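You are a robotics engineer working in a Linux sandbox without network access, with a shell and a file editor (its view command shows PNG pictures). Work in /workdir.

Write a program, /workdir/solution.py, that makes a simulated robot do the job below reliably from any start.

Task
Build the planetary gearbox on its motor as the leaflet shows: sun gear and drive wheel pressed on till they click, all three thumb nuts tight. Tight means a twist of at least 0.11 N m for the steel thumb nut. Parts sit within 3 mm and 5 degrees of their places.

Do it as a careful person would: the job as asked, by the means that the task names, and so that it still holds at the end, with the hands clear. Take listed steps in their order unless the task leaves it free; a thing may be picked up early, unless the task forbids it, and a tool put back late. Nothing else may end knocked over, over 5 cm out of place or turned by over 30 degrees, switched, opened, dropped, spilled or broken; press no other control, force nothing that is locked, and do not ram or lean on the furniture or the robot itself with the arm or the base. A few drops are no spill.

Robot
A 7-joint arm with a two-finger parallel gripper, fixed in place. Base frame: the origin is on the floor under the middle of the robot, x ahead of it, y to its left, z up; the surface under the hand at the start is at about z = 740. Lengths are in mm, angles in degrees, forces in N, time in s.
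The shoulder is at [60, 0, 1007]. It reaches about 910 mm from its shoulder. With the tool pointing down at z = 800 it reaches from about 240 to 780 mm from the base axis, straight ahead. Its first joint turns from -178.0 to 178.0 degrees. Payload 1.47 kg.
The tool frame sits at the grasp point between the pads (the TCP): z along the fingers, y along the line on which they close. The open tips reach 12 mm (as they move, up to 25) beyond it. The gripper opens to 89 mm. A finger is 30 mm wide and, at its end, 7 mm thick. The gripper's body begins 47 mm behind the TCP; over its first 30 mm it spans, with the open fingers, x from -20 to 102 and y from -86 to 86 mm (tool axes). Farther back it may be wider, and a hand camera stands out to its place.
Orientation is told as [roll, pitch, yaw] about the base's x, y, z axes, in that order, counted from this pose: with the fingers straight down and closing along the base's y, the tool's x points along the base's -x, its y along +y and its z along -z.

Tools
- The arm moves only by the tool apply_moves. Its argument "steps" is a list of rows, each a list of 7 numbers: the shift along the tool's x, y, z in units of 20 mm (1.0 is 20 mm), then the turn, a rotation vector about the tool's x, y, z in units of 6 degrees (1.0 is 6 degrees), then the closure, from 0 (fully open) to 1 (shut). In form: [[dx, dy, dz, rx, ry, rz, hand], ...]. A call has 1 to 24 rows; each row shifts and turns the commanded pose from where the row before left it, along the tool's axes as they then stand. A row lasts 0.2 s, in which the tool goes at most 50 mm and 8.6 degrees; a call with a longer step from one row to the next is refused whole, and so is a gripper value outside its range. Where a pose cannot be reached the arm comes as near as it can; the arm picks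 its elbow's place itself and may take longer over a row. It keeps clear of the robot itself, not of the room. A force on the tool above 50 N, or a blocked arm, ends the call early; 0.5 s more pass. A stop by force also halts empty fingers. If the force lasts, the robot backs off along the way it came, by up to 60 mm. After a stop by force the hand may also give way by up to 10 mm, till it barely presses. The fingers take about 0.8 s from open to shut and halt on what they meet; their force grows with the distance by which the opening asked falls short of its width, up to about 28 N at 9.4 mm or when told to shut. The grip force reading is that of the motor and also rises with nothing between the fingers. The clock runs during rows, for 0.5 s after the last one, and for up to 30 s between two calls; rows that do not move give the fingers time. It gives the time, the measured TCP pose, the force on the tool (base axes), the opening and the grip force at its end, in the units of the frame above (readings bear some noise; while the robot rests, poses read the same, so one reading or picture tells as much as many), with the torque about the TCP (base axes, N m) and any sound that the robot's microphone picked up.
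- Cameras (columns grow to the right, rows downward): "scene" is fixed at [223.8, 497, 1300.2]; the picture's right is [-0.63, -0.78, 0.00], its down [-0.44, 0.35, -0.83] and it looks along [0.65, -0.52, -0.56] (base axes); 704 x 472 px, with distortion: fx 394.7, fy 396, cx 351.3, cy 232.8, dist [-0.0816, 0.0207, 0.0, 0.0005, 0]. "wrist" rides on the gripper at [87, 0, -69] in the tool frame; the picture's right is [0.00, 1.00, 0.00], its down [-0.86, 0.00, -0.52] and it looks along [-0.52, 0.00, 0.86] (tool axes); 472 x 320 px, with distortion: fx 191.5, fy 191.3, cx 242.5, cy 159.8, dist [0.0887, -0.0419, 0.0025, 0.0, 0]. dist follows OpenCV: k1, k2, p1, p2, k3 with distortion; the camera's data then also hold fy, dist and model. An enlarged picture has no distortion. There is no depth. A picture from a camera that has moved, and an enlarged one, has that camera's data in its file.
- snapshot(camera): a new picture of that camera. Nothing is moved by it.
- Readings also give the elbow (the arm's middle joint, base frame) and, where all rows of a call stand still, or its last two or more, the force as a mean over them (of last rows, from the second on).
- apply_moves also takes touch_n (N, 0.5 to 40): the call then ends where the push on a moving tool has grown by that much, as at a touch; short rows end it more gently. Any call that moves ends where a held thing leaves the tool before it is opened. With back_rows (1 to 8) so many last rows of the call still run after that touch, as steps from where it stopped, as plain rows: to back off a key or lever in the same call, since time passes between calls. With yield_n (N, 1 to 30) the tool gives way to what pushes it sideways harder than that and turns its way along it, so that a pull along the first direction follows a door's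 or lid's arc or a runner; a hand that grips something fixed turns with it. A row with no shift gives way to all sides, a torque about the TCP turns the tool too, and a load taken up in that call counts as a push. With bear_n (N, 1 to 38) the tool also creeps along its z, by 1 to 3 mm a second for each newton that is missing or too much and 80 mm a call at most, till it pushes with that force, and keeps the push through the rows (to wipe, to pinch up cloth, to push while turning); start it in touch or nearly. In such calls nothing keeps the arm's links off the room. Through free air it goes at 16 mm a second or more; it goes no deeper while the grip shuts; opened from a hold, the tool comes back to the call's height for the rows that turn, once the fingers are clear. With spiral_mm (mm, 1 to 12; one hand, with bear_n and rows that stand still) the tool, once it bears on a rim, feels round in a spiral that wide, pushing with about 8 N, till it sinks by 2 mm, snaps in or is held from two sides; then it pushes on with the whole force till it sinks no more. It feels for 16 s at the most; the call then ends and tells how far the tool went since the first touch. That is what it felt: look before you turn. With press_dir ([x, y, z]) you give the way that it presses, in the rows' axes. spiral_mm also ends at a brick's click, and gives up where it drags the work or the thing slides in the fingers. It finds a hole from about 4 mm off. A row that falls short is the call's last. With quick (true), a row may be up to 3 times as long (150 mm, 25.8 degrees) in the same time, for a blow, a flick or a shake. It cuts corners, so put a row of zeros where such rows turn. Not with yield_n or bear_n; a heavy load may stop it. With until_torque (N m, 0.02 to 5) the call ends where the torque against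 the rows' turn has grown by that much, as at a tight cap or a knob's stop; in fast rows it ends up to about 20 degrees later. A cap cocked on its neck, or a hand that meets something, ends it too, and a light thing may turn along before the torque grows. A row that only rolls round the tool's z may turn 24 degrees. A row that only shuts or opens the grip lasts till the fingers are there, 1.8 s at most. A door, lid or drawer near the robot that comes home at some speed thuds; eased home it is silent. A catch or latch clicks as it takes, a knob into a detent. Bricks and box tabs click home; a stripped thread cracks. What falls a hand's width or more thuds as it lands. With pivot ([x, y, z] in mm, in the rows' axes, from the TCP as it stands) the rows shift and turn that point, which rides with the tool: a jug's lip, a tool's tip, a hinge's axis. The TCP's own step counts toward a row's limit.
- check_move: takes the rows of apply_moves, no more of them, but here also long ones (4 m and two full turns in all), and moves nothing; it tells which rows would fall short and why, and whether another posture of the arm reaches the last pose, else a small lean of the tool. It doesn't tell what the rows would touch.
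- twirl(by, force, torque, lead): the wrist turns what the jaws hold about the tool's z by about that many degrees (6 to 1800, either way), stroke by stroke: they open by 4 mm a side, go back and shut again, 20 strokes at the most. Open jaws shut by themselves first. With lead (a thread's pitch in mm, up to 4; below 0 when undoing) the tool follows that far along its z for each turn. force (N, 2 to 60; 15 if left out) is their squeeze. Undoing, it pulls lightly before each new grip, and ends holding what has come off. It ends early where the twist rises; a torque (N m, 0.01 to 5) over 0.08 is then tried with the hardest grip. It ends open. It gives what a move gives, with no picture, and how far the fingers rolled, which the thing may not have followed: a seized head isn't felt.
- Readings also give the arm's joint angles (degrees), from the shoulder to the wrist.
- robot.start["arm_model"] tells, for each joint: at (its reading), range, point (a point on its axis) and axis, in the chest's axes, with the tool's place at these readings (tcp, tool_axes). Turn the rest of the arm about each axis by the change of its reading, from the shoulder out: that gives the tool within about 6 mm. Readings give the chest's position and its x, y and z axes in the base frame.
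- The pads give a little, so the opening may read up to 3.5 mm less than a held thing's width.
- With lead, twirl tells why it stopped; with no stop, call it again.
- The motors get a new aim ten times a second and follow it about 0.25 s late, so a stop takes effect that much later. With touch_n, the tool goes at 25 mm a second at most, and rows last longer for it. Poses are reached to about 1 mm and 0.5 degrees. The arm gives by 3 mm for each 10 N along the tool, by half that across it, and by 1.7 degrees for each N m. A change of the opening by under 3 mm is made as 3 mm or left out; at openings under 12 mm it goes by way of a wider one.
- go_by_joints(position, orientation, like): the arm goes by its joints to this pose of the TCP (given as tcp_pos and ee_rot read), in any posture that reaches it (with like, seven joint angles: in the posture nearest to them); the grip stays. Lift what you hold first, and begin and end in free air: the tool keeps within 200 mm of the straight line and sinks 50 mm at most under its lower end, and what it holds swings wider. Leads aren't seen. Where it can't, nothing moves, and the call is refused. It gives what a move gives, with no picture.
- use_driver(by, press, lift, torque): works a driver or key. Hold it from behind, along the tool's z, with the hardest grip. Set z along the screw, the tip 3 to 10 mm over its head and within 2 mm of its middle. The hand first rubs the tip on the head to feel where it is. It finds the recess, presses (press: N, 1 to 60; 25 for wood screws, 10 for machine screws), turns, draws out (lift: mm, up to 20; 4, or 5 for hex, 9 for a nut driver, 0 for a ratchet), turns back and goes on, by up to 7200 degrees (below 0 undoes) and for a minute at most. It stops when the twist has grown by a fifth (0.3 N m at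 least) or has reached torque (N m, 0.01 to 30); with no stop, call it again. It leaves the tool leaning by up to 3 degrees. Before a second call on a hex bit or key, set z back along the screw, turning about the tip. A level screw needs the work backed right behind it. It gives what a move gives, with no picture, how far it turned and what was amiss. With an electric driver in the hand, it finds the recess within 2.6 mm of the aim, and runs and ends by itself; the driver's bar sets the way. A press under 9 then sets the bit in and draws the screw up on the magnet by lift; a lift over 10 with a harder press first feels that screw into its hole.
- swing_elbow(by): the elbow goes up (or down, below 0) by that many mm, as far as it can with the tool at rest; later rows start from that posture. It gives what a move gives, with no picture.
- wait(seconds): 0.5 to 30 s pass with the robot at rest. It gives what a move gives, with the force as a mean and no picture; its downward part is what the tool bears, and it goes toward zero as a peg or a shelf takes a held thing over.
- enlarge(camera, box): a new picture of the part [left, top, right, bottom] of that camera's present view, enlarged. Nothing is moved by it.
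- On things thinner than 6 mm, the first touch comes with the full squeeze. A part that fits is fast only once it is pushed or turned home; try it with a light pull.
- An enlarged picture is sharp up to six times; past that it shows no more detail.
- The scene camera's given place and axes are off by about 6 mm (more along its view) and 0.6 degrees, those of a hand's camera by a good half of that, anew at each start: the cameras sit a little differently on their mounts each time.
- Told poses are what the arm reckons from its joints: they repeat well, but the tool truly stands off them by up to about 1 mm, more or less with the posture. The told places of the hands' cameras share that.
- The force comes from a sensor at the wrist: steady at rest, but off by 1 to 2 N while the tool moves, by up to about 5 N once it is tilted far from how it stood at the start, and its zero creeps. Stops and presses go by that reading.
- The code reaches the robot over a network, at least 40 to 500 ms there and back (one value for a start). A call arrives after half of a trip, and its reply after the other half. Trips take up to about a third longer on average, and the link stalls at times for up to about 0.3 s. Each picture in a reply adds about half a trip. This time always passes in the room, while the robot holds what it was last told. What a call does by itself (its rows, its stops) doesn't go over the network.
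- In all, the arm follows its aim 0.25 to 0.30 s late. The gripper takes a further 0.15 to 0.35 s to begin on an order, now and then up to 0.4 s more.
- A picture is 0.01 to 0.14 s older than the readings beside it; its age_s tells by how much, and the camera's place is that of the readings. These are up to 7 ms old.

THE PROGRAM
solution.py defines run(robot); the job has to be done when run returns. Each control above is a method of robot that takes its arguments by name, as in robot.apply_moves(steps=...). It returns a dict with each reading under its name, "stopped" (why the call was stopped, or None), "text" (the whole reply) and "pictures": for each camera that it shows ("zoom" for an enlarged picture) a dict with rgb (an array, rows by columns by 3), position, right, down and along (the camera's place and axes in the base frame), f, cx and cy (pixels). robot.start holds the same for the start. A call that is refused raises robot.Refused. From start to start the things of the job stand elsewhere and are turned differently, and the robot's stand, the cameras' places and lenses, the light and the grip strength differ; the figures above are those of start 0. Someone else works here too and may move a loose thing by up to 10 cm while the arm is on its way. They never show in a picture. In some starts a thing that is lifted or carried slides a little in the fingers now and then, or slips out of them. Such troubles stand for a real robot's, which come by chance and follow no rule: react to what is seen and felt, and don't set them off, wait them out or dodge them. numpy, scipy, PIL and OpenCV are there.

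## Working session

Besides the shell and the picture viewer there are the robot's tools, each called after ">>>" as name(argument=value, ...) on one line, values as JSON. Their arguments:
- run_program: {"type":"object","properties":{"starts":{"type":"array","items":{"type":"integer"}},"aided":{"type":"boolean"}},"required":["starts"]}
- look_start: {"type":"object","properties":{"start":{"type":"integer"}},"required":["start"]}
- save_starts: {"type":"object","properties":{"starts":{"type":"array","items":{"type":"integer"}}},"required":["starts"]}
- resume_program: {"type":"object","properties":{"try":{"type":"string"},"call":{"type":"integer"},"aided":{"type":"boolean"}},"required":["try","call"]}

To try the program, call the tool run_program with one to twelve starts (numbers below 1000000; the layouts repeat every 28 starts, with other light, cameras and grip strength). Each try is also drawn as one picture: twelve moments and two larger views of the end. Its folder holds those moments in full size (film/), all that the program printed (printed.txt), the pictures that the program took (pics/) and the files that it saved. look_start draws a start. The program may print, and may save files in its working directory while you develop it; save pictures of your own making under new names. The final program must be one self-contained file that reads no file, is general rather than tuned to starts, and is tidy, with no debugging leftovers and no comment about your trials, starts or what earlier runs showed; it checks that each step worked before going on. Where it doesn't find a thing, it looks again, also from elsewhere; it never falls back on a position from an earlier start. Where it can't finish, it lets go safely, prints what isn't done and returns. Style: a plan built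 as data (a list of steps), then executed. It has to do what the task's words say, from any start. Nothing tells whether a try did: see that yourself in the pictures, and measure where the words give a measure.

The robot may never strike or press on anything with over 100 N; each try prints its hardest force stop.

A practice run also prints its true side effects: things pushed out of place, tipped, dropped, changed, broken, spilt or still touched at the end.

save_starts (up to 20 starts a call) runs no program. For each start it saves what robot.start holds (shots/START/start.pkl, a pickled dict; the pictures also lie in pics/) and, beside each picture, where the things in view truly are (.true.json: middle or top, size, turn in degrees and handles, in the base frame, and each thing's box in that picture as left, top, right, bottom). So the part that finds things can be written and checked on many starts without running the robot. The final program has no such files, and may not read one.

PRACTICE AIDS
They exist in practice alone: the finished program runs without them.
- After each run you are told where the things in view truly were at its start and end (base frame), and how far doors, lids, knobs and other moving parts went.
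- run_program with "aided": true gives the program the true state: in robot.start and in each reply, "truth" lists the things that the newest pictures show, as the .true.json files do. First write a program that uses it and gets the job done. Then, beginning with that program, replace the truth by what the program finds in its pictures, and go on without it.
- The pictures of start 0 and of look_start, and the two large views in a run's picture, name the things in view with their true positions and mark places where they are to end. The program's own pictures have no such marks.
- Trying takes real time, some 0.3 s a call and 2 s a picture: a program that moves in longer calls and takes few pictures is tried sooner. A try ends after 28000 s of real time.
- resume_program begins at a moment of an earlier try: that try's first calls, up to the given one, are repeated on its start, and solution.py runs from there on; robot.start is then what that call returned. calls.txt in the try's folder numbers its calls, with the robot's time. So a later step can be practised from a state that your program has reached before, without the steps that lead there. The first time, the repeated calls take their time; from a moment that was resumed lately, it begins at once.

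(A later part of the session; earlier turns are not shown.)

```bash
cd /workdir && sed -n 330,600p src/g_build.py; cat nutlab.py; cat hook.py
```

```text
    def follow_gears(self):
        """Notes how the carrier and the sun gear have turned on the motor."""
        bench = self.bench
        if not self.held:
            self.arm.grip(LOOK_OPENING)
        for shape, riders in ((CARRIER, (CARRIER, PLANET)), (SUN, (SUN,))):
            gear = bench.in_stack(shape)
            seen = self.measure(gear, spins=SPINS)
            if seen.quality > GOOD_FIT:
                turn = gear.pose @ upright(yaw=yaw_of(seen.pose) - yaw_of(gear.pose)) @ inverse(gear.pose)
                for thing in bench.built:
                    thing.pose = turn @ thing.pose if thing.shape in riders else thing.pose

    def locate(self, step):
        """Looks at the step's seat from two sides; gives the seat, and the part if that stands on or close beside it."""
        arm, shape, holding = self.arm, step.shape, step.grip.holding
        (_, spin), turn = max((self.best_seating(step, holding(turn)), turn) for turn in step.grip.turns)
        above = self.seat_of(step) @ upright((0, 0, self.hover(step)), spin)
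        finds = []
        arm.set_opening(LOOK_OPENING)
        for aside in (np.copysign(90, arm.wrist_turn(above @ holding(turn))), 0):
            self.bench.travel(above @ holding(turn - aside))
            if step.guide is CARRIER:
                self.follow_gears()
            seat = self.seat_of(step) @ upright(yaw=spin)
            view = self.camera.aim_at(shape.middle(raised(seat, step.entry / 2)), shape.radius + step.entry / 3 + 12)
            options = (search(view, shape, raised(seat, gap)[:3, 3], 8, self.blockers(view), slack=3)
                       for gap in np.arange(0, step.entry + 6, 4))
            finds.append([found for found in options if found and found.quality > FAIR_FIT])
        parts = [part for part in map(seen_twice, product(*finds)) if part and part.pose[2, 3] > seat[2, 3] - 2]
        return seat, max(parts, key=lambda part: part.quality, default=None)

    def hover(self, step):
        """The height over its seat at which the part is clear of all that is built."""
        return max(step.entry + SEAT_HOVER, self.bench.stack_top + 10 - self.seat_of(step)[2, 3])

    def put_in(self, step, wary):
        """Takes the held part to its seat and slides it on; gives the seat, or None if it has to be gripped anew."""
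        arm, bench = self.arm, self.bench
        spin = upright(yaw=self.best_seating(step, inverse(self.held.pose))[1])
        seat = self.seat_of(step) @ spin
        self.carry(raised(seat, self.hover(step)) @ inverse(self.held.pose))
        for attempt in range(3):
            if self.has_slid() and wary:
                print(f"The {step.shape.name} seems to have slid, and is gripped anew.")
                break
            guide = self.measure(bench.in_stack(step.guide), spins=SPINS if attempt else (0,))
            arm.aim = self.camera.tool_at(guide.view.told)
            if guide.quality > FAIR_FIT:
                seat = self.seat_of(step, guide) @ spin
            arm.go(arm.line(raised(seat, step.entry + 6) @ inverse(self.held.pose), step=10))
            if self.slide_on(step, seat):
                return seat
            arm.go(arm.line(raised(arm.aim, self.hover(step) - self.gap(seat)), step=10))
        self.set_down()
        return None

    def gap(self, seat):
        """How high the held part is over its seat."""
        return (self.arm.pose @ self.held.pose)[2, 3] - seat[2, 3]

    def lower(self, step, seat, force=5):
        """Lowers the held part till it touches; gives the gap that is left."""
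        arm = self.arm
        arm.follow(arm.line(raised(arm.aim, step.stop - 3 - self.gap(seat)), step=1.5), touch_n=force)
        if arm.opening < arm.held_width - 3:
            raise Dropped
        return self.gap(seat)

    def slide_on(self, step, seat):
        """Lowers the held part, and feels round where it is held up; tells whether it is on."""
        deep, before, gap = step.stop + SEAT_TOLERANCE, np.inf, self.lower(step, seat)
        if gap > deep:
            gap = self.lower(step, seat, 9)
        while deep < gap < before - 1.5:
            self.arm.follow([], rest=6, bear_n=8, spiral_mm=2.5)
            before, gap = gap, self.lower(step, seat)
        return gap < max(deep, step.entry - 5)

    # ---------------------------------------------------------------------------------------- taking home

    def push(self, step, seat, force=0.0):
        """Touches the part's top with the finger tips and pushes on it; gives its height over the seat."""
        arm = self.arm
        tool = seat @ step.push.holding(yaw_of(arm.aim) - yaw_of(seat))
        arm.grip(step.push.width)
        arm.go(arm.line(raised(tool, step.entry + 3), step=10))
        touched = arm.follow(arm.line(raised(tool, -4), step=1.5), touch_n=4)
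        if touched and force:
            arm.follow([], rest=12, bear_n=force)
        height = arm.pose[2, 3] - tool[2, 3]
        arm.follow(arm.line(raised(arm.aim, 0.7 * force + 8), step=8), rest=1)
        arm.aim = arm.pose
        arm.go(arm.line(seat @ raised(step.grip.holding(yaw_of(tool) - yaw_of(seat)), PICK_HOVER)))
        if height < -2 * SEAT_TOLERANCE:
            raise Dropped
        return height

    def shows_at(self, step, where):
        self.arm.grip(LOOK_OPENING)
        seen = self.measure(Found(step.shape, where), shift=(0.3, 0.3, 3), widths=(2, 1.2, 0.7, 0.4, 0.3, 0.3),
                            spins=SPINS if step.shape is PLANET else (0,))
        return seen.quality > GOOD_FIT and abs(seen.pose[2, 3] - where[2, 3]) < SEAT_TOLERANCE

    def settle(self, step, seat):
        """Lets go of a part that slides home, and helps it down if need be; tells whether it is home."""
        down = self.held and self.gap(seat) < SEAT_TOLERANCE
        self.let_go(step.grip.width + RELEASE_SLACK, PICK_HOVER)
        if not step.stop:
            if down and self.shows_at(step, seat):
                return True
            seat, part = self.locate(step)
            if in_line(part, seat) and part.pose[2, 3] < seat[2, 3] + SEAT_TOLERANCE:
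                return True
        height = self.push(step, seat, SETTLE_FORCE)
        if height > SEAT_TOLERANCE:
            self.take_back(step, raised(seat, height))
        return height <= SEAT_TOLERANCE

    def grip_at(self, step, where):
        """Grips a part that is over its seat; tells whether that worked."""
        grasp = Grasp(step.grip.width, step.grip.holding(yaw_of(self.arm.aim) - yaw_of(where)), True)
        self.arm.grip(grasp.width + RELEASE_SLACK)
        return self.take(Found(step.shape, where), grasp)

    def draw_off(self, step, where):
        """Grips a part that is over its seat and lifts it clear; tells whether that worked."""
        arm = self.arm
        if self.grip_at(step, where) and not arm.follow(arm.line(raised(arm.aim, self.hover(step)), step=3), touch_n=15):
            return True
        self.let_go(step.grip.width + RELEASE_SLACK, PICK_HOVER)
        return False

    def take_back(self, step, where):
        """Draws off a part that is not home."""
        print(f"The {step.shape.name} is not home, and is drawn off again.")
        if not self.draw_off(step, where):
            _, part = self.locate(step)
            if not part:
                raise Dropped
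            if not self.draw_off(step, part.pose):
                raise Trouble(f"the {step.shape.name} sticks, and is not known to be home")

    def press(self, step, seat):
        """Lets go of the part and presses it on till it clicks.  One that goes down silently is upside down."""
        arm, shape = self.arm, step.shape
        self.let_go(step.grip.width + RELEASE_SLACK, PICK_HOVER)
        for force in PRESS_FORCES:
            height = self.push(step, seat, force)
            if arm.clicked and height < SEAT_TOLERANCE + 1:
                return True
        self.take_back(step, raised(seat, max(height, 0.0)))
        if height < step.stop:
            self.held.pose = self.held.pose @ pose((0, 0, shape.height), (180, 0, 0))
            self.bench.falls[shape] = seat[:3, 3]
            self.set_down()
        return False

    def screw(self, step, seat):
        """Turns the held nut down its stud, stroke by stroke, till it takes the twist.

        The hand springs back after a stop, which undoes the nut a little, so it then turns on till the pads slip.
        """
        arm, opening = self.arm, step.grip.width + RELEASE_SLACK
        if not (self.held or self.grip_at(step, raised(seat, self.push(step, seat)))):
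            raise Dropped
        gap, twists, down, tight = self.gap(seat), list(TWISTS), False, False
        self.held, arm.held_width = None, 0.0
        for _ in range(18):
            if not down:
                bearing_on, by = raised(arm.aim, -0.8), arm.wrist_turn(arm.aim) + STROKE_LIMIT
                down = bool(arm.follow([arm.aim, bearing_on] + arm.roll(by, 23.5, bearing_on), until_torque=0.07))
                gap = max(0.0, gap - THREAD_PITCH * by / 360)
            elif arm.follow(arm.roll(72, 3), until_torque=twists.pop(0)):
                arm.follow(arm.roll(75, 3))
                tight = True
                break
            elif not twists:
                break
            else:
                down = False
            arm.grip(opening)
            back = arm.roll(arm.wrist_turn(arm.aim) - STROKE_LIMIT * (not down), 23.5)
            arm.follow(back + [raised(seat, gap) @ step.grip.holding(yaw_of(back[-1]) - yaw_of(seat))])
            arm.grip(0)
        self.let_go(opening, PICK_HOVER)
        if not tight or not (self.shows_at(step, seat) or abs(self.push(step, seat)) < SEAT_TOLERANCE + 1):
            raise Trouble(f"the {step.shape.name} is not tight on its seat")
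        return True

    # ------------------------------------------------------------------------------------------ the steps

    def perform(self, step):
        """Does one step of the plan, and tries again after a slip or a stop on the way."""
        bench, mishap = self.bench, None
        self.misses.clear()
        if step.guide is CARRIER:
            self.follow_gears()
        for attempt in range(8):
            try:
                if mishap is Blocked:
                    self.unload()
                seat, mishap = self.recover(step) if mishap is Dropped else None, None
                if seat is None and not self.held:
                    self.fetch(step)
                self.arm.clicked = False
                if seat is None:
                    seat = self.put_in(step, wary=attempt < 4)
                if seat is not None and getattr(self, step.finish)(step, seat):
                    bench.built.append(Found(step.shape, self.seat_of(step)))
                    bench.wanted.remove(step.shape)
                    return
            except Dropped:
                print(f"The {step.shape.name} fell, and is looked for.")
                mishap = Dropped
            except Blocked as trouble:
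                print(f"With the {step.shape.name}, {trouble}.")
                mishap = Blocked
        raise Trouble(f"the {step.shape.name} would not go in")

    def recover(self, step):
        """Looks for the part that fell; gives its seat if it has gone on there by itself."""
        arm, bench, shape = self.arm, self.bench, step.shape
        place = bench.falls[shape] = arm.pose[:3, 3]
        near_seat = self.held and apart(arm.pose, self.seat_of(step)) < 100
        bench.mirages.clear()
        self.let_go(step.grip.width + RELEASE_SLACK, PICK_HOVER)
        if near_seat:
            seat, part = self.locate(step)
            if in_line(part, seat):
                return seat
            if part and self.draw_off(step, part.pose):
                self.set_down()
                return None
        bench.look_at(place, [shape])
        bench.survey([shape], arm.azimuth(place))
        return None

    def unload(self):
        """Lifts what is held over all that is built, and sets it down."""
        arm = self.arm
        if self.held:
            arm.follow(arm.line(raised(arm.aim, max(0.0, self.bench.stack_top + 10 - self.lowest(arm.aim))), step=6), touch_n=15)
            self.set_down()

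    def retire(self):
        """Sets down what is held and takes the hand clear."""
        arm, bench = self.arm, self.bench
        with suppress(Dropped):
            self.unload()
        if arm.closure > 0 and arm.reading["grasp_force"] > 5:
            self.let_go(arm.opening + RELEASE_SLACK, PICK_HOVER)
        bench.travel(bench.stations(arm.azimuth(arm.aim[:3, 3]))[0])
        arm.grip(FULL_OPENING)


def run(robot):
    builder = Builder(robot, PLAN)
    try:
        builder.prepare()
        for step in PLAN:
            builder.perform(step)
        print("The gearbox is built.")
    except Exception as trouble:
        print(f"Stopped: {trouble}.  Not done:", ", ".join(step.shape.name for step in PLAN[len(builder.bench.built):]))
    try:
        builder.retire()
    except Exception as trouble:
        print(f"The hand could not be taken clear: {trouble}.")
import sys; sys.path.insert(0,'/workdir')
import gb,hook
from gb import *
from hook import say,f1,truth_near
class Lab:
    def __init__(s,robot,run,n):
        s.robot=hook.spy(robot,False);hook.watch()
        s.B=hook.restore(s.robot,f'/workdir/runs/{run}/ck_9.pkl',n);s.arm=s.B.arm
    def yaw(s):
        mid=NUT.middle(s.seat);s.B.camera.aim_at(mid,20);t=truth_near(NUT,mid);return t['yaw'] if t else np.nan
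    def angle(s):
        y=s.yaw();s.total-=wrap(y-s.last);s.last=y;return s.total
    @property
    def T(s): return s.arm.reading['wrist_torque'][2]
    def regrip(s,wrist=60):
        arm,st=s.arm,s.st
        arm.grip(st.grip.width+5);back=arm.roll(arm.wrist_turn(arm.aim)-wrist,23.5)
        arm.follow(back+[s.seat@st.grip.holding(yaw_of(back[-1])-yaw_of(s.seat))],rest=1);s.zero=s.T;arm.grip(0)
    def run_down(s,k):
        B,arm=s.B,s.arm;st=s.st=PLAN[k];B.fetch(st);seat=s.seat=B.put_in(st,False);gap=B.gap(seat);B.held=None;arm.held_width=0
        for _ in range(18):
            on,by=raised(arm.aim,-0.8),arm.wrist_turn(arm.aim)+STROKE_LIMIT
            down=arm.follow([arm.aim,on]+arm.roll(by,23.5,on),until_torque=0.07);gap=max(0,gap-by/360)
            if down: break
            arm.grip(21.7);back=arm.roll(arm.wrist_turn(arm.aim)-STROKE_LIMIT,23.5)
            arm.follow(back+[raised(seat,gap)@st.grip.holding(yaw_of(back[-1])-yaw_of(seat))]);arm.grip(0)
        s.total=0;s.last=s.yaw()
    def loosen(s,to=-35):
        for _ in range(4):
            a=s.angle()
            if a<to+6: break
            s.regrip(-40);s.arm.follow(s.arm.roll(to-a-5,10))
    def finish(s):
        b=s.B.bench;s.B.let_go(21.7,45);b.built.append(Found(NUT,s.B.seat_of(s.st)));b.wanted.remove(NUT)
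"""Dev-only logging around gb."""
import gb, pickle, time, json, numpy as np, cv2, sys, os
from gb import *
LOG=[];N=[0];T0=time.time()
def f1(a,n=1): return '['+' '.join(f'{x:.{n}f}' for x in np.ravel(a))+']'
STD=('stopped','text','clock','tcp_pos','ee_rot','ft_force','wrist_torque','gripper_width','grasp_force','joint angles','elbow',"joints allow a turn about the tool's z of",'chest position','chest axes','truth','pictures','mean force')
FORCE={'at':None}
class Spy:
    def __init__(s,robot): s.r=robot;s.start=robot.start;s.Refused=robot.Refused;s.n=0;s.truth=None;s.log=open('log.txt','w',buffering=1)
    def __getattr__(s,name):
        def call(**kw):
            s.n+=1
            cut=False
            if name=='apply_moves' and FORCE['at'] is not None:
                k=FORCE['at']
                if k<len(kw['steps']):
                    kw['steps']=kw['steps'][:k+2]+[[0.0]*7]
                    for row in kw['steps'][k:]: row[6]=FORCE['closure']
                    cut=True;FORCE['at']=None
                else: FORCE['at']-=len(kw['steps'])
            try:
                r=getattr(s.r,name)(**kw)
                if cut: r=dict(r,stopped='forced: the held thing left the tool')
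            except s.r.Refused as e: say(f'#{s.n} {name} REFUSED {e}');raise
            if r.get('truth'): s.truth=r['truth']
            if 'tcp_pos' in r:
                k={a:b for a,b in kw.items() if a not in('steps','position','orientation','like')}
                ex={a:b for a,b in r.items() if a not in STD and not a.startswith('stop')}
                say(f"#{s.n} t{r['clock']:.0f} {name.replace('apply_moves','mv')}{len(kw.get('steps',[])) or ''} {k or ''} P{f1(r['tcp_pos'])} R{f1(r['ee_rot'])} F{f1(r.get('mean force',r['ft_force']))} T{f1(r['wrist_torque'],2)} w{r['gripper_width']} g{r['grasp_force']} J3 {r['joint angles'][2]:.0f} {'STOP '+r['stopped'].replace('the force on the tool changed by as much as was asked','touch').split('; the commanded')[0].replace('stopped in ','') if r['stopped'] else ''} {ex or ''}")
            elif name=='check_move': say(f"#{s.n} check {r['text']}")
            return r
        return call
SPY=[None];RAW={}
def say(*a): print(*a,file=SPY[0].log if SPY[0] else sys.stdout)
def overlay(view,shape,where,blockers=(),k=1,im=None):
    if im is None: im=cv2.resize((view.image**2).round().astype(np.uint8),None,fx=k,fy=k,interpolation=cv2.INTER_CUBIC)
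    s=Sight(view,shape,lambda n:inverse(view.camera)@where,list(blockers));m=s.match(None,0.4)
    ok=(np.abs(s.misfit(None,m))<0.15+0.5/m[4])&(m[3]>0.1)
    for u,o in zip(view.pixels(transform(where,m[0])),ok):
        cv2.circle(im,tuple(int(round(((v+.5)*k-.5)*16)) for v in u),9,(0,255,0) if o else (255,0,255),-1,cv2.LINE_AA,4)
    return im
def spy(robot,pictures=True):
    s=SPY[0]=Spy(robot);os.makedirs('v',exist_ok=True)
    enl=Camera.enlarge
    def enlarge(self,box):
        v=enl(self,box);v.id=s.n;self.last=v
        if pictures: pickle.dump(dict(rgb=(v.image**2).round().astype(np.uint8),told=v.told,camera=v.camera,f=v.focal,c=v.centre,tool=self.tool_at(v.told),aim=self.arm.aim,w=self.arm.opening),open(f'v/{s.n:04d}.pkl','wb'))
        return v
    Camera.enlarge=enlarge
    fit0=RAW['fit']=gb.fit;search0=gb.search;depth=[0]
    def report(tag,views,shape,r,blockers,guess=None):
        if r is None: say(f'   {tag} {shape.name} v{[v.id for v in views]} none');return
        say(f'   {tag} {shape.name} v{[v.id for v in views]} {f1(r.pose[:3,3],2)} yaw {yaw_of(r.pose):.1f} lean {lean_of(r.pose):.0f} q {r.quality:.2f} n {r.extent:.0f}'+('' if guess is None else f' d{f1(r.pose[:3,3]-guess[:3,3],2)} {wrap(yaw_of(r.pose)-yaw_of(guess)):.1f}'))
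        LOG.append(dict(tag=tag,ids=[v.id for v in views],shape=shape.name,pose=r.pose,q=r.quality,blockers=[(b.name if isinstance(b,Shape) else b.opening,w) for b,w in blockers]))
        pickle.dump(LOG,open('fits.pkl','wb'))
    def fit(view,shape,guess,blockers=(),*a,**k):
        r=fit0(view,shape,guess,blockers,*a,**k)
        if not depth[0]: report('fit',[view],shape,r,blockers,guess)
        return r
    def search(view,shape,position,reach,blockers=(),*a,**k):
        depth[0]+=1
        try: r=search0(view,shape,position,reach,blockers,*a,**k)
        finally: depth[0]-=1
        report('search',[view],shape,r,blockers);return r
    gb.fit=fit;gb.search=search
    return s
def loadview(run,i):
    d=pickle.load(open(f'{run}/v/{i:04d}.pkl','rb'))
    t=d['told'];v=View(dict(rgb=d['rgb'],f=d['f'],cx=d['c'][0],cy=d['c'][1],right=t[:3,0],down=t[:3,1],along=t[:3,2],position=t[:3,3]),d['camera'])
    v.camera=d['camera'];v.id=i;v.tool=d['tool'];v.w=d['w'];return v
def layout(start):
    th={}
    for s in (start%28,):
        for c in['scene','wrist']:
            for t in json.load(open(f'/workdir/shots/{s}/pics/000_{c}.true.json'))['things']: th[(t['name'],tuple(t['centre']))]=t
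    return list(th.values())

def checkpoint(B,k):
    r=B.arm.robot;B.arm.robot=B.camera.robot=None
    for t in B.bench.things+B.bench.built: t.view=None
    last=getattr(B.camera,'last',None);B.camera.last=None
    if B.held: B.held.view=None
    rd=B.arm.reading;B.arm.reading={a:b for a,b in rd.items() if a!='pictures'};B.camera.lens=dict(B.camera.lens)
    pickle.dump(B,open(f'ck_{k}.pkl','wb'));B.arm.robot=B.camera.robot=r
    say(f'=== CHECKPOINT {k} after call {r.n}')
def restore(robot,path,n=0):
    B=pickle.load(open(path,'rb'));B.arm.robot=B.camera.robot=robot;robot.n=n
    S={s.name:s for s in KINDS};b=B.bench
    for t in b.things+b.built+[B.held]*bool(B.held): t.shape=S[t.shape.name]
    b.wanted=[MOTOR]+[st.shape for st in PLAN[len(b.built):]]
    b.falls={S[s.name]:p for s,p in getattr(b,'falls',{}).items()};b.mirages=getattr(b,'mirages',[])
    return B
def evidence(robot,name=None,cams=('scene','wrist')):
    for c in cams:
        r=robot.snapshot(camera=c)
        say('TRUTH',c,[(t['name'],t['centre'],t['yaw'],t['tilt']) for t in r.get('truth',[]) if (name is None or t['name'].endswith(name))])
def truth_near(shape,mid):
    tr=[t for t in (SPY[0].truth or []) if t['name'].endswith(shape.name) and np.linalg.norm(np.array(t['centre'])-mid)<40]
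    return min(tr,key=lambda t:np.linalg.norm(np.array(t['centre'])-mid),default=None)
def wrapm(cls,name,after=None,before=None):
    f=getattr(cls,name)
    def g(self,*a,**k):
        if before: before(self,*a,**k)
        r=f(self,*a,**k)
        if after: after(self,r,*a,**k)
        return r
    setattr(cls,name,g)
def both(*a): say(*a);print(*a)
def watch():
    def held(self,q,standing=None):
        h=self.held;mid=h.shape.middle(self.arm.pose@h.pose);t=truth_near(h.shape,mid)
        say('GRIP' if standing else 'HELD',h.shape.name,f1(h.pose[:3,3],2),'q %.2f'%q,*(('true',f1(np.array(t['centre'])-mid),'tilt',t['tilt']) if t else ()))
    wrapm(Builder,'look_at_held',held)
    def drop(self,step):
        u=self.arm.pose;say('DROP',step.shape.name,'from motor %.0f z %.0f'%(apart(u,self.bench.motor.pose),u[2,3]-740));evidence(self.arm.robot,step.shape.name,('scene',))
        m=self.bench.motor.pose[:3,3];known=[t.middle for t in self.bench.things+self.bench.built if t.shape is step.shape]
        t=[t for t in SPY[0].truth or [] if t['name'].endswith(step.shape.name) and all(np.linalg.norm(np.array(t['centre'])-k)>5 for k in known)]
        both('DROP',step.shape.name,[(f1(np.array(x['centre'])-(*m[:2],740),0),x['tilt']) for x in t])
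    wrapm(Builder,'recover',before=drop)
    wrapm(Builder,'lower',lambda s,r,step,seat,force=5:say('GAP',step.shape.name,'%.2f'%r))
    wrapm(Builder,'push',lambda s,r,step,seat,force=0:say('PUSH',step.shape.name,force,'%.2f'%r,s.arm.clicked))
    wrapm(Builder,'has_slid',lambda s,r:r and both('SLID',s.held.shape.name))
    wrapm(Builder,'take_back',before=lambda s,step,w:both('TAKEBACK',step.shape.name))
    wrapm(Builder,'shows_at',lambda s,r,step,seat:say('SHOWS',step.shape.name,r))
    wrapm(Builder,'take',lambda s,r,part,g:r or both('MISSED',part.shape.name))
    def conf(s,r,part,place):
        t=truth_near(part.shape,part.middle)
        say('CONFIRM',part.shape.name,r,part in s.bench.things,f1(part.middle),'lean %.0f to %.0f'%(lean_of(part.pose),bearing(part.pose[:2,2])),*(('true',t['centre'],t['tilt'],t['yaw']) if t else ()))
    wrapm(Builder,'confirm',conf)
    wrapm(Builder,'choose_grasp',lambda s,g,step,part:both('NOGRASP',part.shape.name,f1(part.middle-s.bench.motor.pose[:3,3],0),round(lean_of(part.pose))) if not g else say('GRASP',part.shape.name,g.direct,'tilt %.0f swing %.0f wrist %.0f'%(tilt_of(part.pose@g.holding),g.swing,s.arm.wrist_turn(part.pose@g.holding))))
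    wrapm(Bench,'note',lambda s,r,f:say('NOTE',f.shape.name,r,f1(f.middle),'lean %.0f q %.2f'%(lean_of(f.pose),f.quality)))
    wrapm(Builder,'locate',lambda s,r,step:both('ATSEAT',step.shape.name,r[1] and f1(r[1].pose[:3,3]-r[0][:3,3])+' %.0f q %.2f'%(wrap(yaw_of(r[1].pose)-yaw_of(r[0]),step.shape.period or 1),r[1].quality)))
    wrapm(Bench,'approach',lambda s,r,t,h:r or both('TOUCHED on approach',f1(s.arm.pose[:3,3])))
    wrapm(Bench,'is_drawing',lambda s,r,f:r and say('DRAWING',f.shape.name,f1(f.middle),'q %.2f wood %.2f'%(f.quality,s.wood)))
    wrapm(Builder,'unload',before=lambda s:s.held and both('UNLOAD',s.held.shape.name))
    def down(s,r,swing=0):
        if swing: both('TURNED',s.bench.things[-1].shape.name,'%.0f'%swing)
    wrapm(Builder,'set_down',down)

def force_drops(B,modes,rng,radii=(35,110)):
    """Opens the fingers once in each of these steps: low, high (near the motor) or over the seat."""
    todo=dict(modes);put=Builder.put_in;go=Arm.go;armed=[None,0]
    def put_in(self,step,wary):
        k=[i for i,s in enumerate(PLAN) if s is step][0]
        armed[:]=todo.pop(k,None),0;return put(self,step,wary)
    def go2(self,path):
        mode=armed[0];armed[1]+=1
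        if mode and B.held and armed[1]==1+(mode=='seat'):
            armed[0]=None;d=[apart(p@B.held.pose,B.bench.motor.pose) for p in path]
            if mode=='high':
                r0=rng.uniform(*radii);k=next((i for i,x in enumerate(d) if x<r0),int(np.argmin(d)))
            elif mode=='low':
                low=[i for i,p in enumerate(path) if B.lowest(p)<B.bench.table+50];k=int(rng.integers(0,max(1,max(low,default=1)-1)))
            else: k=int(rng.integers(0,len(path)))
            FORCE.update(at=k,closure=max(0,1-(self.opening+7)/89));both('FORCE',mode,B.held.shape.name,'r %.0f'%d[k])
        return go(self,path)
    Builder.put_in=put_in;Arm.go=go2

def nut_test(B):
    """Twists each nut again up to 0.115 N m, and tells how far the hand and the nut turned."""
    arm,b=B.arm,B.bench;out=[]
    for k,st in enumerate(PLAN):
        if st.shape is not NUT: continue
        nut=b.built[k];b.built.remove(nut);h=st.grip.holding
        (_,spin),turn=max((B.best_seating(st,h(t)),t) for t in st.grip.turns[:1]);b.built.insert(k,nut)
        tool=nut.pose@upright(yaw=spin)@h(turn)
        arm.set_opening(st.grip.width+RELEASE_SLACK);b.travel(raised(tool,45))
        if not B.grip_at(st,nut.pose): out.append('nogrip');continue
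        B.held=None;arm.held_width=0
        def yaw():
            B.camera.aim_at(nut.middle,20);t=truth_near(NUT,nut.middle);return t['yaw'] if t else np.nan
        y0,h0,t0=yaw(),yaw_of(arm.pose),arm.reading['wrist_torque'][2]
        s=arm.follow(arm.roll(12,0.5),until_torque=max(0.03,0.115+t0))
        h1,t1=yaw_of(arm.pose),arm.reading['wrist_torque'][2]
        out.append('%s hand %.1f nut %.0f T %.2f>%.2f'%('stop' if s else 'NOSTOP',wrap(h1-h0),wrap(yaw()-y0),t0,t1))
        B.let_go(st.grip.width+RELEASE_SLACK,PICK_HOVER)
    both('NUTS',' | '.join(out))
gb.print=say
```

```bash
cd /workdir && cat src/b_shapes.py | sed -n 1,241p
```

```text
# ------------------------------------------------------------------------------------- shapes of the parts

STUD_CIRCLE = 35.5
PIN_CIRCLE = 15.0
THIRDS = (0.0, 120.0, 240.0)
PLATE_HEIGHT = 47.8
FOOT_SIZE = (43.5, 47.5)    # half the sides of the plate on which the motor stands
FOOT_HEIGHT = 4.8
ASKEW_LEAN = 3.0
FALLEN_LEAN = 35.0
INVERTED_LEAN = 150.0


@dataclass(eq=False)
class Shape:
    """A part in its own frame: the origin is under its middle, z runs up its axis."""
    name: str
    radius: float
    height: float
    period: float           # the turn that maps it onto itself; 0 for a round part
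    rims: list              # (radius, z) of the circles round its axis that show from above
    solids: list            # (x, y, inner radius, outer radius, bottom, top) of the tubes that hide things
    paint: tuple            # (name of the colour, radius, z) of a circle on which that colour shows
    outlines: list = field(default_factory=list)    # further edges, as rows of a point and the piece of edge round it
    posts: list = field(default_factory=list)       # (x, y, radius, bottom, top) of smooth cylinders
    rests: tuple = ()       # the leans at which it may come to lie after a fall
    waist: float = 0.0      # the height at which it is gripped then
    underside: list = field(default_factory=list)   # edges that show only then
    barrels: list = field(default_factory=list)     # cylinders that show only then
    ribs: list = field(default_factory=list)        # edges that show well only when it lies on its side
    likeness: float = 0.02  # by how much it may seem to fit better the wrong way up

    @property
    def bulk(self):
        """2 for the motor, 1 for the parts with lugs, 0 for the rest."""
        return self.radius // 30

    def edges(self, eye, fallen, lying):
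        """Points and directions of all edges, with the flanks of its cylinders as seen from `eye`."""
        rows = self.outlines + [arc(radius, z) for radius, z in self.rims] + self.underside * fallen + self.ribs * lying
        for x, y, radius, bottom, top in self.posts + self.barrels * fallen:
            toward = eye[:2] - (x, y)
            distance = np.linalg.norm(toward)
            if distance > 0.25 * abs(eye[2] - top) + radius:
                for side in (-1, 1):
                    foot = polar(radius, bearing(toward) + side * np.degrees(np.arccos(radius / distance))) + (x, y, 0)
                    rows.append(stroke(foot + (0, 0, bottom), foot + (0, 0, top)))
        return np.vstack(rows)

    def visible_edges(self, frame, eye):
        """The edges, in its own frame, that it shows at this pose to an eye in the base frame."""
        eye = transform(inverse(frame), eye)
        edges = self.edges(eye, has_fallen(frame), lies(frame))
        return edges[~self.hides(edges[:, :3], eye)]

    def middle(self, frame):
        return transform(frame, (0, 0, self.height / 2))

    def lowest(self, frame):
        """The height of its lowest point at this pose."""
        slope = np.linalg.norm(frame[2, :2])
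        return min(transform(frame, (x, y, z))[2] - outer * slope for x, y, _, outer, *ends in self.solids for z in ends)

    def laid(self, frame, place):
        """The pose shifted so that it rests on a place, with its middle over it."""
        return shifted(frame, np.asarray(place) - (*self.middle(frame)[:2], self.lowest(frame)))

    def hides(self, points, eye):
        """Which of the points this part hides from `eye`."""
        hidden = np.zeros(len(points), bool)
        rays = eye - points
        rise = np.where(np.abs(rays[:, 2]) < 1e-6, 1e-6, rays[:, 2])
        square = np.maximum((rays[:, :2] ** 2).sum(1), 1e-9)
        for x, y, inner, outer, bottom, top in self.solids:
            ends = np.sort(np.clip((np.array([[bottom + 0.2], [top - 0.2]]) - points[:, 2]) / rise, 0, 1), axis=0)
            offset = points[:, :2] - (x, y)
            nearest = np.clip(-(offset * rays[:, :2]).sum(1) / square, *ends)
            reach = np.linalg.norm(offset + np.vstack([ends, nearest])[..., None] * rays[:, :2], axis=2)
            hidden |= (ends[1] > ends[0]) & (reach[2] < outer - 0.15) & (reach[:2].max(0) > inner + 0.15)
        return hidden


def has_fallen(frame):
    return bool(lean_of(frame) > FALLEN_LEAN)


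def lies(frame):
    return bool(FALLEN_LEAN < lean_of(frame) < INVERTED_LEAN)


def is_askew(frame):
    return bool(ASKEW_LEAN < lean_of(frame) <= FALLEN_LEAN)


def arc(radius, z, centre=(0, 0), first=0.0, last=360.0):
    count = int(np.ceil((last - first) / 360 * np.clip(6 * radius, 20, 110)))
    angle = np.radians(first + (np.arange(count) + 0.5) * (last - first) / count)
    cos, sin, length = np.cos(angle), np.sin(angle), radius * np.radians(last - first) / count
    return np.stack([centre[0] + radius * cos, centre[1] + radius * sin, z + 0 * cos, -length * sin, length * cos, 0 * cos], 1)


def stroke(start, end, spacing=1.5):
    start, end = np.array(start, float), np.array(end, float)
    count = int(np.ceil(np.linalg.norm(end - start) / spacing))
    share = (np.arange(count)[:, None] + 0.5) / count
    return np.hstack([start + share * (end - start), np.tile((end - start) / count, (count, 1))])


def repeated(edges, period=120.0, first=0.0):
    """The edges, again and again round the axis."""
    edges = np.vstack(edges)
    turns = [upright(yaw=yaw)[:3, :3].T for yaw in np.arange(first, first + 360, period)]
    return np.vstack([np.hstack([edges[:, :3] @ turn, edges[:, 3:] @ turn]) for turn in turns])


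def three(circle, *sizes):
    return [(*polar(circle, angle)[:2], *sizes) for angle in THIRDS]


def lug_outline(z):
    """The three lugs that the motor's plate, the ring gear and the cover share."""
    return repeated([arc(6.85, z, (STUD_CIRCLE, 0), -90, 90),
                     stroke((27.5, 6.85, z), (STUD_CIRCLE, 6.85, z)), stroke((27.5, -6.85, z), (STUD_CIRCLE, -6.85, z))])


def lugged_solids(inner, bottom, top):
    return ([(0, 0, inner, 27.35, bottom, top)] + three(STUD_CIRCLE, 3.6, 6.85, bottom, top)
            + three(28.5, -1, 4.5, bottom, top))


def tooth_outline(z):
    return repeated([stroke((r0, side * w0, z), (r1, side * w1, z), 0.5) for side in (-1, 1)
                     for r0, w0, r1, w1 in ((6.4, 0.8, 7.4, 0.74), (7.4, 0.74, 8.4, 0.36))], 30)


def tooth_roots(z):
    return repeated([arc(5.95, z, first=11, last=19)], 30)


def tooth_tips():
    return repeated([stroke((8.5, 0, 1), (8.5, 0, 9))], 30)


MOTOR = Shape(
    "motor", 62, 43, 120, [(27.35, 0)],
    lugged_solids(-1, -3, 0) + three(STUD_CIRCLE, -1, 3, 0, 42.5) + [(0, 0, -1, 2.5, 0, 14.4), (0, 0, -1, 4.5, 0, 4)]
    + [(0, 0, -1, 25, -43, -3), (0, 4, -1, 43.5, -48, -43), (0, -4, -1, 43.5, -48, -43)]
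    + [(x * inset, y * (inset + 4), -1, 43.5 - inset, -48, top)
       for x, y in product((-1, 1), repeat=2) for inset, top in ((24, -43), (37.5, -41))],
    ("steel", 18, 0), [lug_outline(0), repeated([arc(2.35, 43.2, (STUD_CIRCLE, 0))]), arc(1.8, 15)],
    three(STUD_CIRCLE, 3, 2, 42) + [(0, 0, 2.5, 5, 14)])
CARRIER = Shape(
    "planet carrier", 19.8, 27.5, 120, [(19.8, 4.45), (5.15, 4.5)],
    [(0, 0, 5.15, 19.8, 0, 4.45)] + three(PIN_CIRCLE, -1, 2.45, 0, 26.7), ("teal", 10, 4.5),
    [repeated([arc(1.72, 27.45, (PIN_CIRCLE, 0)), arc(2.42, 26.7, (PIN_CIRCLE, 0))])], three(PIN_CIRCLE, 2.45, 12, 26),
    rests=(96, 114, 180), waist=2.2, underside=[arc(19.8, 0.6), arc(5.15, 0.6)])
SUN = Shape(
    "sun gear", 8.7, 10, 30, [(2.7, 10)], [(0, 0, 2.6, 8.55, 0, 10)], ("brass", 4.5, 10),
    [tooth_outline(10), tooth_roots(10)],
    rests=(90, 180), waist=5, underside=[tooth_outline(0), tooth_roots(0), arc(3.2, 0)], ribs=[tooth_tips()])
PLANET = Shape(
    "planet gear", 8.7, 18, 30, [(2.9, 18), (5.2, 18)], [(0, 0, 2.6, 5.7, 0, 17.9), (0, 0, 2.6, 8.55, 0, 10)],
    ("white", 4.2, 18), [tooth_outline(10)], [(0, 0, 5.8, 11, 17)],
    rests=(90, 110, 180), waist=5, underside=[tooth_outline(0), arc(2.9, 0)], ribs=[tooth_tips()], likeness=0.18)
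RING = Shape(
    "ring gear", 42.5, 28.8, 120, [(24.05, 28.8), (27.38, 28.8)], lugged_solids(24, 0, 28.8), ("orange", 25.7, 28.8),
    [lug_outline(28.8), repeated([arc(3.2, 28.8, (STUD_CIRCLE, 0))])])
OUTPUT = Shape(
    "output carrier", 19.8, 35.8, 120, [(19.85, 6.35), (3.2, 35.8)], [(0, 0, -1, 19.8, 0, 6.35), (0, 0, -1, 3.95, 0, 35.1)],
    ("teal", 10, 6.4), [repeated([arc(2.74, 6.35, (PIN_CIRCLE, 0))])], [(0, 0, 3.95, 14, 34.5)],
    rests=(118,), waist=3.2, underside=[arc(19.85, 0)])
COVER = Shape(
    "gearbox cover", 42.5, 13.8, 120, [(27.35, 5.1), (14.75, 13.7), (11.22, 13.8), (5.33, 9.4)],
    lugged_solids(5, 0, 5.1) + [(0, 0, 11.2, 14.75, 0, 13.7), (0, 0, 5.3, 14.75, 0, 9.4)],
    ("dark", 21, 5), [lug_outline(5.1), repeated([arc(3.24, 5.1, (STUD_CIRCLE, 0))])])
BEARING = Shape(
    "output bearing", 11, 7, 0, [(10.55, 6.9), (9.4, 6.9), (5.97, 6.9), (4.5, 6.9)], [(0, 0, 4.2, 11, 0, 6.5)], ("red", 7.8, 7))
NUT = Shape(
    "steel thumb nut", 8.6, 16.3, 0, [(8.25, 16.3), (3.74, 16.3)], [(0, 0, 3.2, 8.25, 7, 16.3), (0, 0, 3.2, 5.85, 0, 7)],
    ("steel", 6, 16), posts=[(0, 0, 8.4, 7.5, 16)],
    rests=(70, 90, 180), waist=11.5, underside=[arc(5.8, 0.1), arc(3.8, 0), arc(8.25, 7)], barrels=[(0, 0, 5.9, 0.5, 6.5)])
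WHEEL = Shape(
    "drive wheel", 10, 17, 0, [(9.95, 16.65)], [(0, 0, -1, 9.95, 0.5, 16.65)], ("black", 6, 17), [arc(9.92, 0.8)],
    rests=(90, 180), waist=8.5, underside=[arc(4.2, 0)], barrels=[(0, 0, 10, 1, 16)])
KINDS = (MOTOR, RING, COVER, CARRIER, OUTPUT, BEARING, WHEEL, SUN, PLANET, NUT)


# ------------------------------------------------------------------------------------- shape of the gripper

FULL_OPENING = 89.0
CORNER_RADIUS = 4.0


def tip_length(opening):
    """How far the finger tips reach beyond the TCP: they swing on links 55 mm long."""
    return np.sqrt(55.0 ** 2 - (opening / 2 - 8.9) ** 2) - 30.0


class Hand:
    """The gripper at an opening, as boxes in the tool's frame."""

    def __init__(self, opening):
        self.opening = opening
        pad, tip = opening / 2, tip_length(opening)
        finger = np.array([[(-15, pad, tip - 50), (15, pad + 7, tip)],
                           [(-8.5, pad, tip - 60), (8.5, pad + 13, tip - 8)],
                           [(-15, pad, -75), (15, 51 + 0.4 * opening, tip - 62)]])
        body, camera = [(-25, -52, -140), (25, 52, -45)], [(66, -18, -110), (104, 18, -47)]
        plug, wrist = [(-62, -25, -140), (-25, 25, -95)], [(-50, -50, -300), (50, 50, -140)]
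        self.boxes = np.vstack([finger, np.sort(finger * (1, -1, 1), axis=1), [body, camera, plug, wrist]])

    def hides(self, points, eye):
        """Which of the points the fingers hide from `eye`."""
        rays = np.where(np.abs(eye - points) < 1e-6, 1e-6, eye - points)
        boxes = self.boxes[:6] + np.array([[-0.5], [0.5]])
        crossings = np.sort((boxes[:, :, None] - points) / rays, axis=1)
        return (np.maximum(crossings[:, 0].max(2), 0) < crossings[:, 1].min(2)).any(0)

    @cached_property
    def skin(self):
        """Points on the undersides and the ends of the boxes, closest together near the finger tips."""
        points = []
        for low, high in self.boxes:
            spacing = 2.5 if high[2] > 0 else 7.0
            x, y, z = (np.linspace(a, b, int((b - a) / spacing) + 2) for a, b in zip(low, high))
            for face in ((x, y, z[-1:]), (x[[0, -1]], y, z[::-2])):
                points.append(np.stack(np.meshgrid(*face), -1).reshape(-1, 3))
        points = np.vstack(points)
        corner = np.clip(np.abs(points[:, 0]) - 15 + CORNER_RADIUS, 0, CORNER_RADIUS)
        lowest = tip_length(self.opening) - CORNER_RADIUS + np.sqrt(CORNER_RADIUS ** 2 - corner ** 2)
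        return np.column_stack([points[:, :2], np.minimum(points[:, 2], lowest)])

    def lowest(self, tool):
        return transform(tool, self.skin)[:, 2].min()


@cache
def hand_at(opening):
    return Hand(opening)
```

```bash
cd /workdir && cat ed.py; cat tmp/e84.py; cat summ.py; cat dev_force.py; ls runs | tail -30; df -h /workdir | tail -1
```

```text
def sub(path,old,new,count=1):
    path='/workdir/'+path
    s=open(path).read()
    assert old in s,(path,old)
    open(path,'w').write(s.replace(old,new,count))
def between(path,a,b,new):
    path='/workdir/'+path
    s=open(path).read();i=s.index(a);j=s.index(b,i) if b else len(s)
    open(path,'w').write(s[:i]+new+s[j:])
import sys; sys.path.insert(0,'/workdir')
from ed import *
G='src/g_build.py'
sub(G,'''                arm.follow(arm.roll(6, 2))
''','''                arm.follow(arm.roll(75, 3))
''')
sub(G,'''        """Turns the held nut down its stud, stroke by stroke, till it takes the twist."""
''','''        """Turns the held nut down its stud, stroke by stroke, till it takes the twist.

        The hand springs back after a stop, which undoes the nut a little, so it then turns on till the pads slip.
        """
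''')
import sys,re,glob
for d in sorted(glob.glob(f'/workdir/runs/{sys.argv[1]}_*')):
    L=open(d+'/log.txt').read().split('\n');out=[];cur=''
    for l in L:
        w=l.split()
        if not w: continue
        if w[0]=='STEP': out.append(cur);cur=w[1]+':'
        elif w[0]=='GRASP' and 'False' in l: cur+=' relay'
        elif w[0]=='GRIP': cur+=' q'+re.search(r'q (\S+)',l).group(1).lstrip('0')
        elif w[0]=='HELD' and 'q ' in l: cur+='/'+re.search(r'q (\S+)',l).group(1).lstrip('0')
        elif w[0]=='GAP': cur+=' g%.1f'%float(w[-1])
        elif w[0]=='PUSH': cur+=' p%.1f%s'%(float(w[-2]),'c'*(w[-1]=='True'))
        elif w[0]=='SHOWS': cur+=' S' if w[-1]=='True' else ' s-'
        elif w[0] in('DROP','SLID','MISSED','TAKEBACK','TURNED'): cur+=' '+w[0]
        elif w[0]=='CONFIRM' and 'False' in l: cur+=' conf-'
        elif 'spiral' in l: cur+=' SPIRAL'
        elif 'until_torque' in l and 'STOP' in l and "0.07" not in l.split('}')[0]: cur+=' T'+re.search(r' T\[\S+ \S+ (\S+)\]',l).group(1)
    print(d[-9:],' | '.join(out[1:]+[cur]))
import sys; sys.path.insert(0,'/workdir')
import gb,hook,traceback
from gb import *
from hook import say,f1
def run(robot):
    robot=hook.spy(robot);hook.watch()
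    B=Builder(robot,PLAN);arm=B.arm;b=B.bench;cam=B.camera
    rng=np.random.default_rng(int(abs(robot.start['tcp_pos'][0]*100+robot.start['tcp_pos'][1]*7)))
    hook.force_drops(B,dict(zip(map(int,rng.permutation(13)),['low','low','high'])),rng)
    try:
        B.prepare()
        for t in b.things: say('THING',t.shape.name,f1(t.pose[:3,3]),'%.2f'%t.quality)
        for k,st in enumerate(PLAN):
            hook.checkpoint(B,k);say('STEP',k,st.shape.name)
            B.perform(st)
        hook.checkpoint(B,13);hook.nut_test(B);B.retire()
        print('done')
    except Exception as e:
        print('TROUBLE',repr(e)[:100]);say(traceback.format_exc());hook.evidence(robot)
027_start237
027_start238
027_start239
027_start240
028_start241
028_start242
028_start243
028_start244
028_start245
028_start246
028_start247
028_start248
028_start249
028_start250
028_start251
028_start252
029_start253
029_start254
029_start255
029_start256
029_start257
029_start258
029_start259
029_start260
029_start261
029_start262
029_start263
029_start264
030_start257
031_start257
/dev/vda        252G   20G   62G  24% /
```

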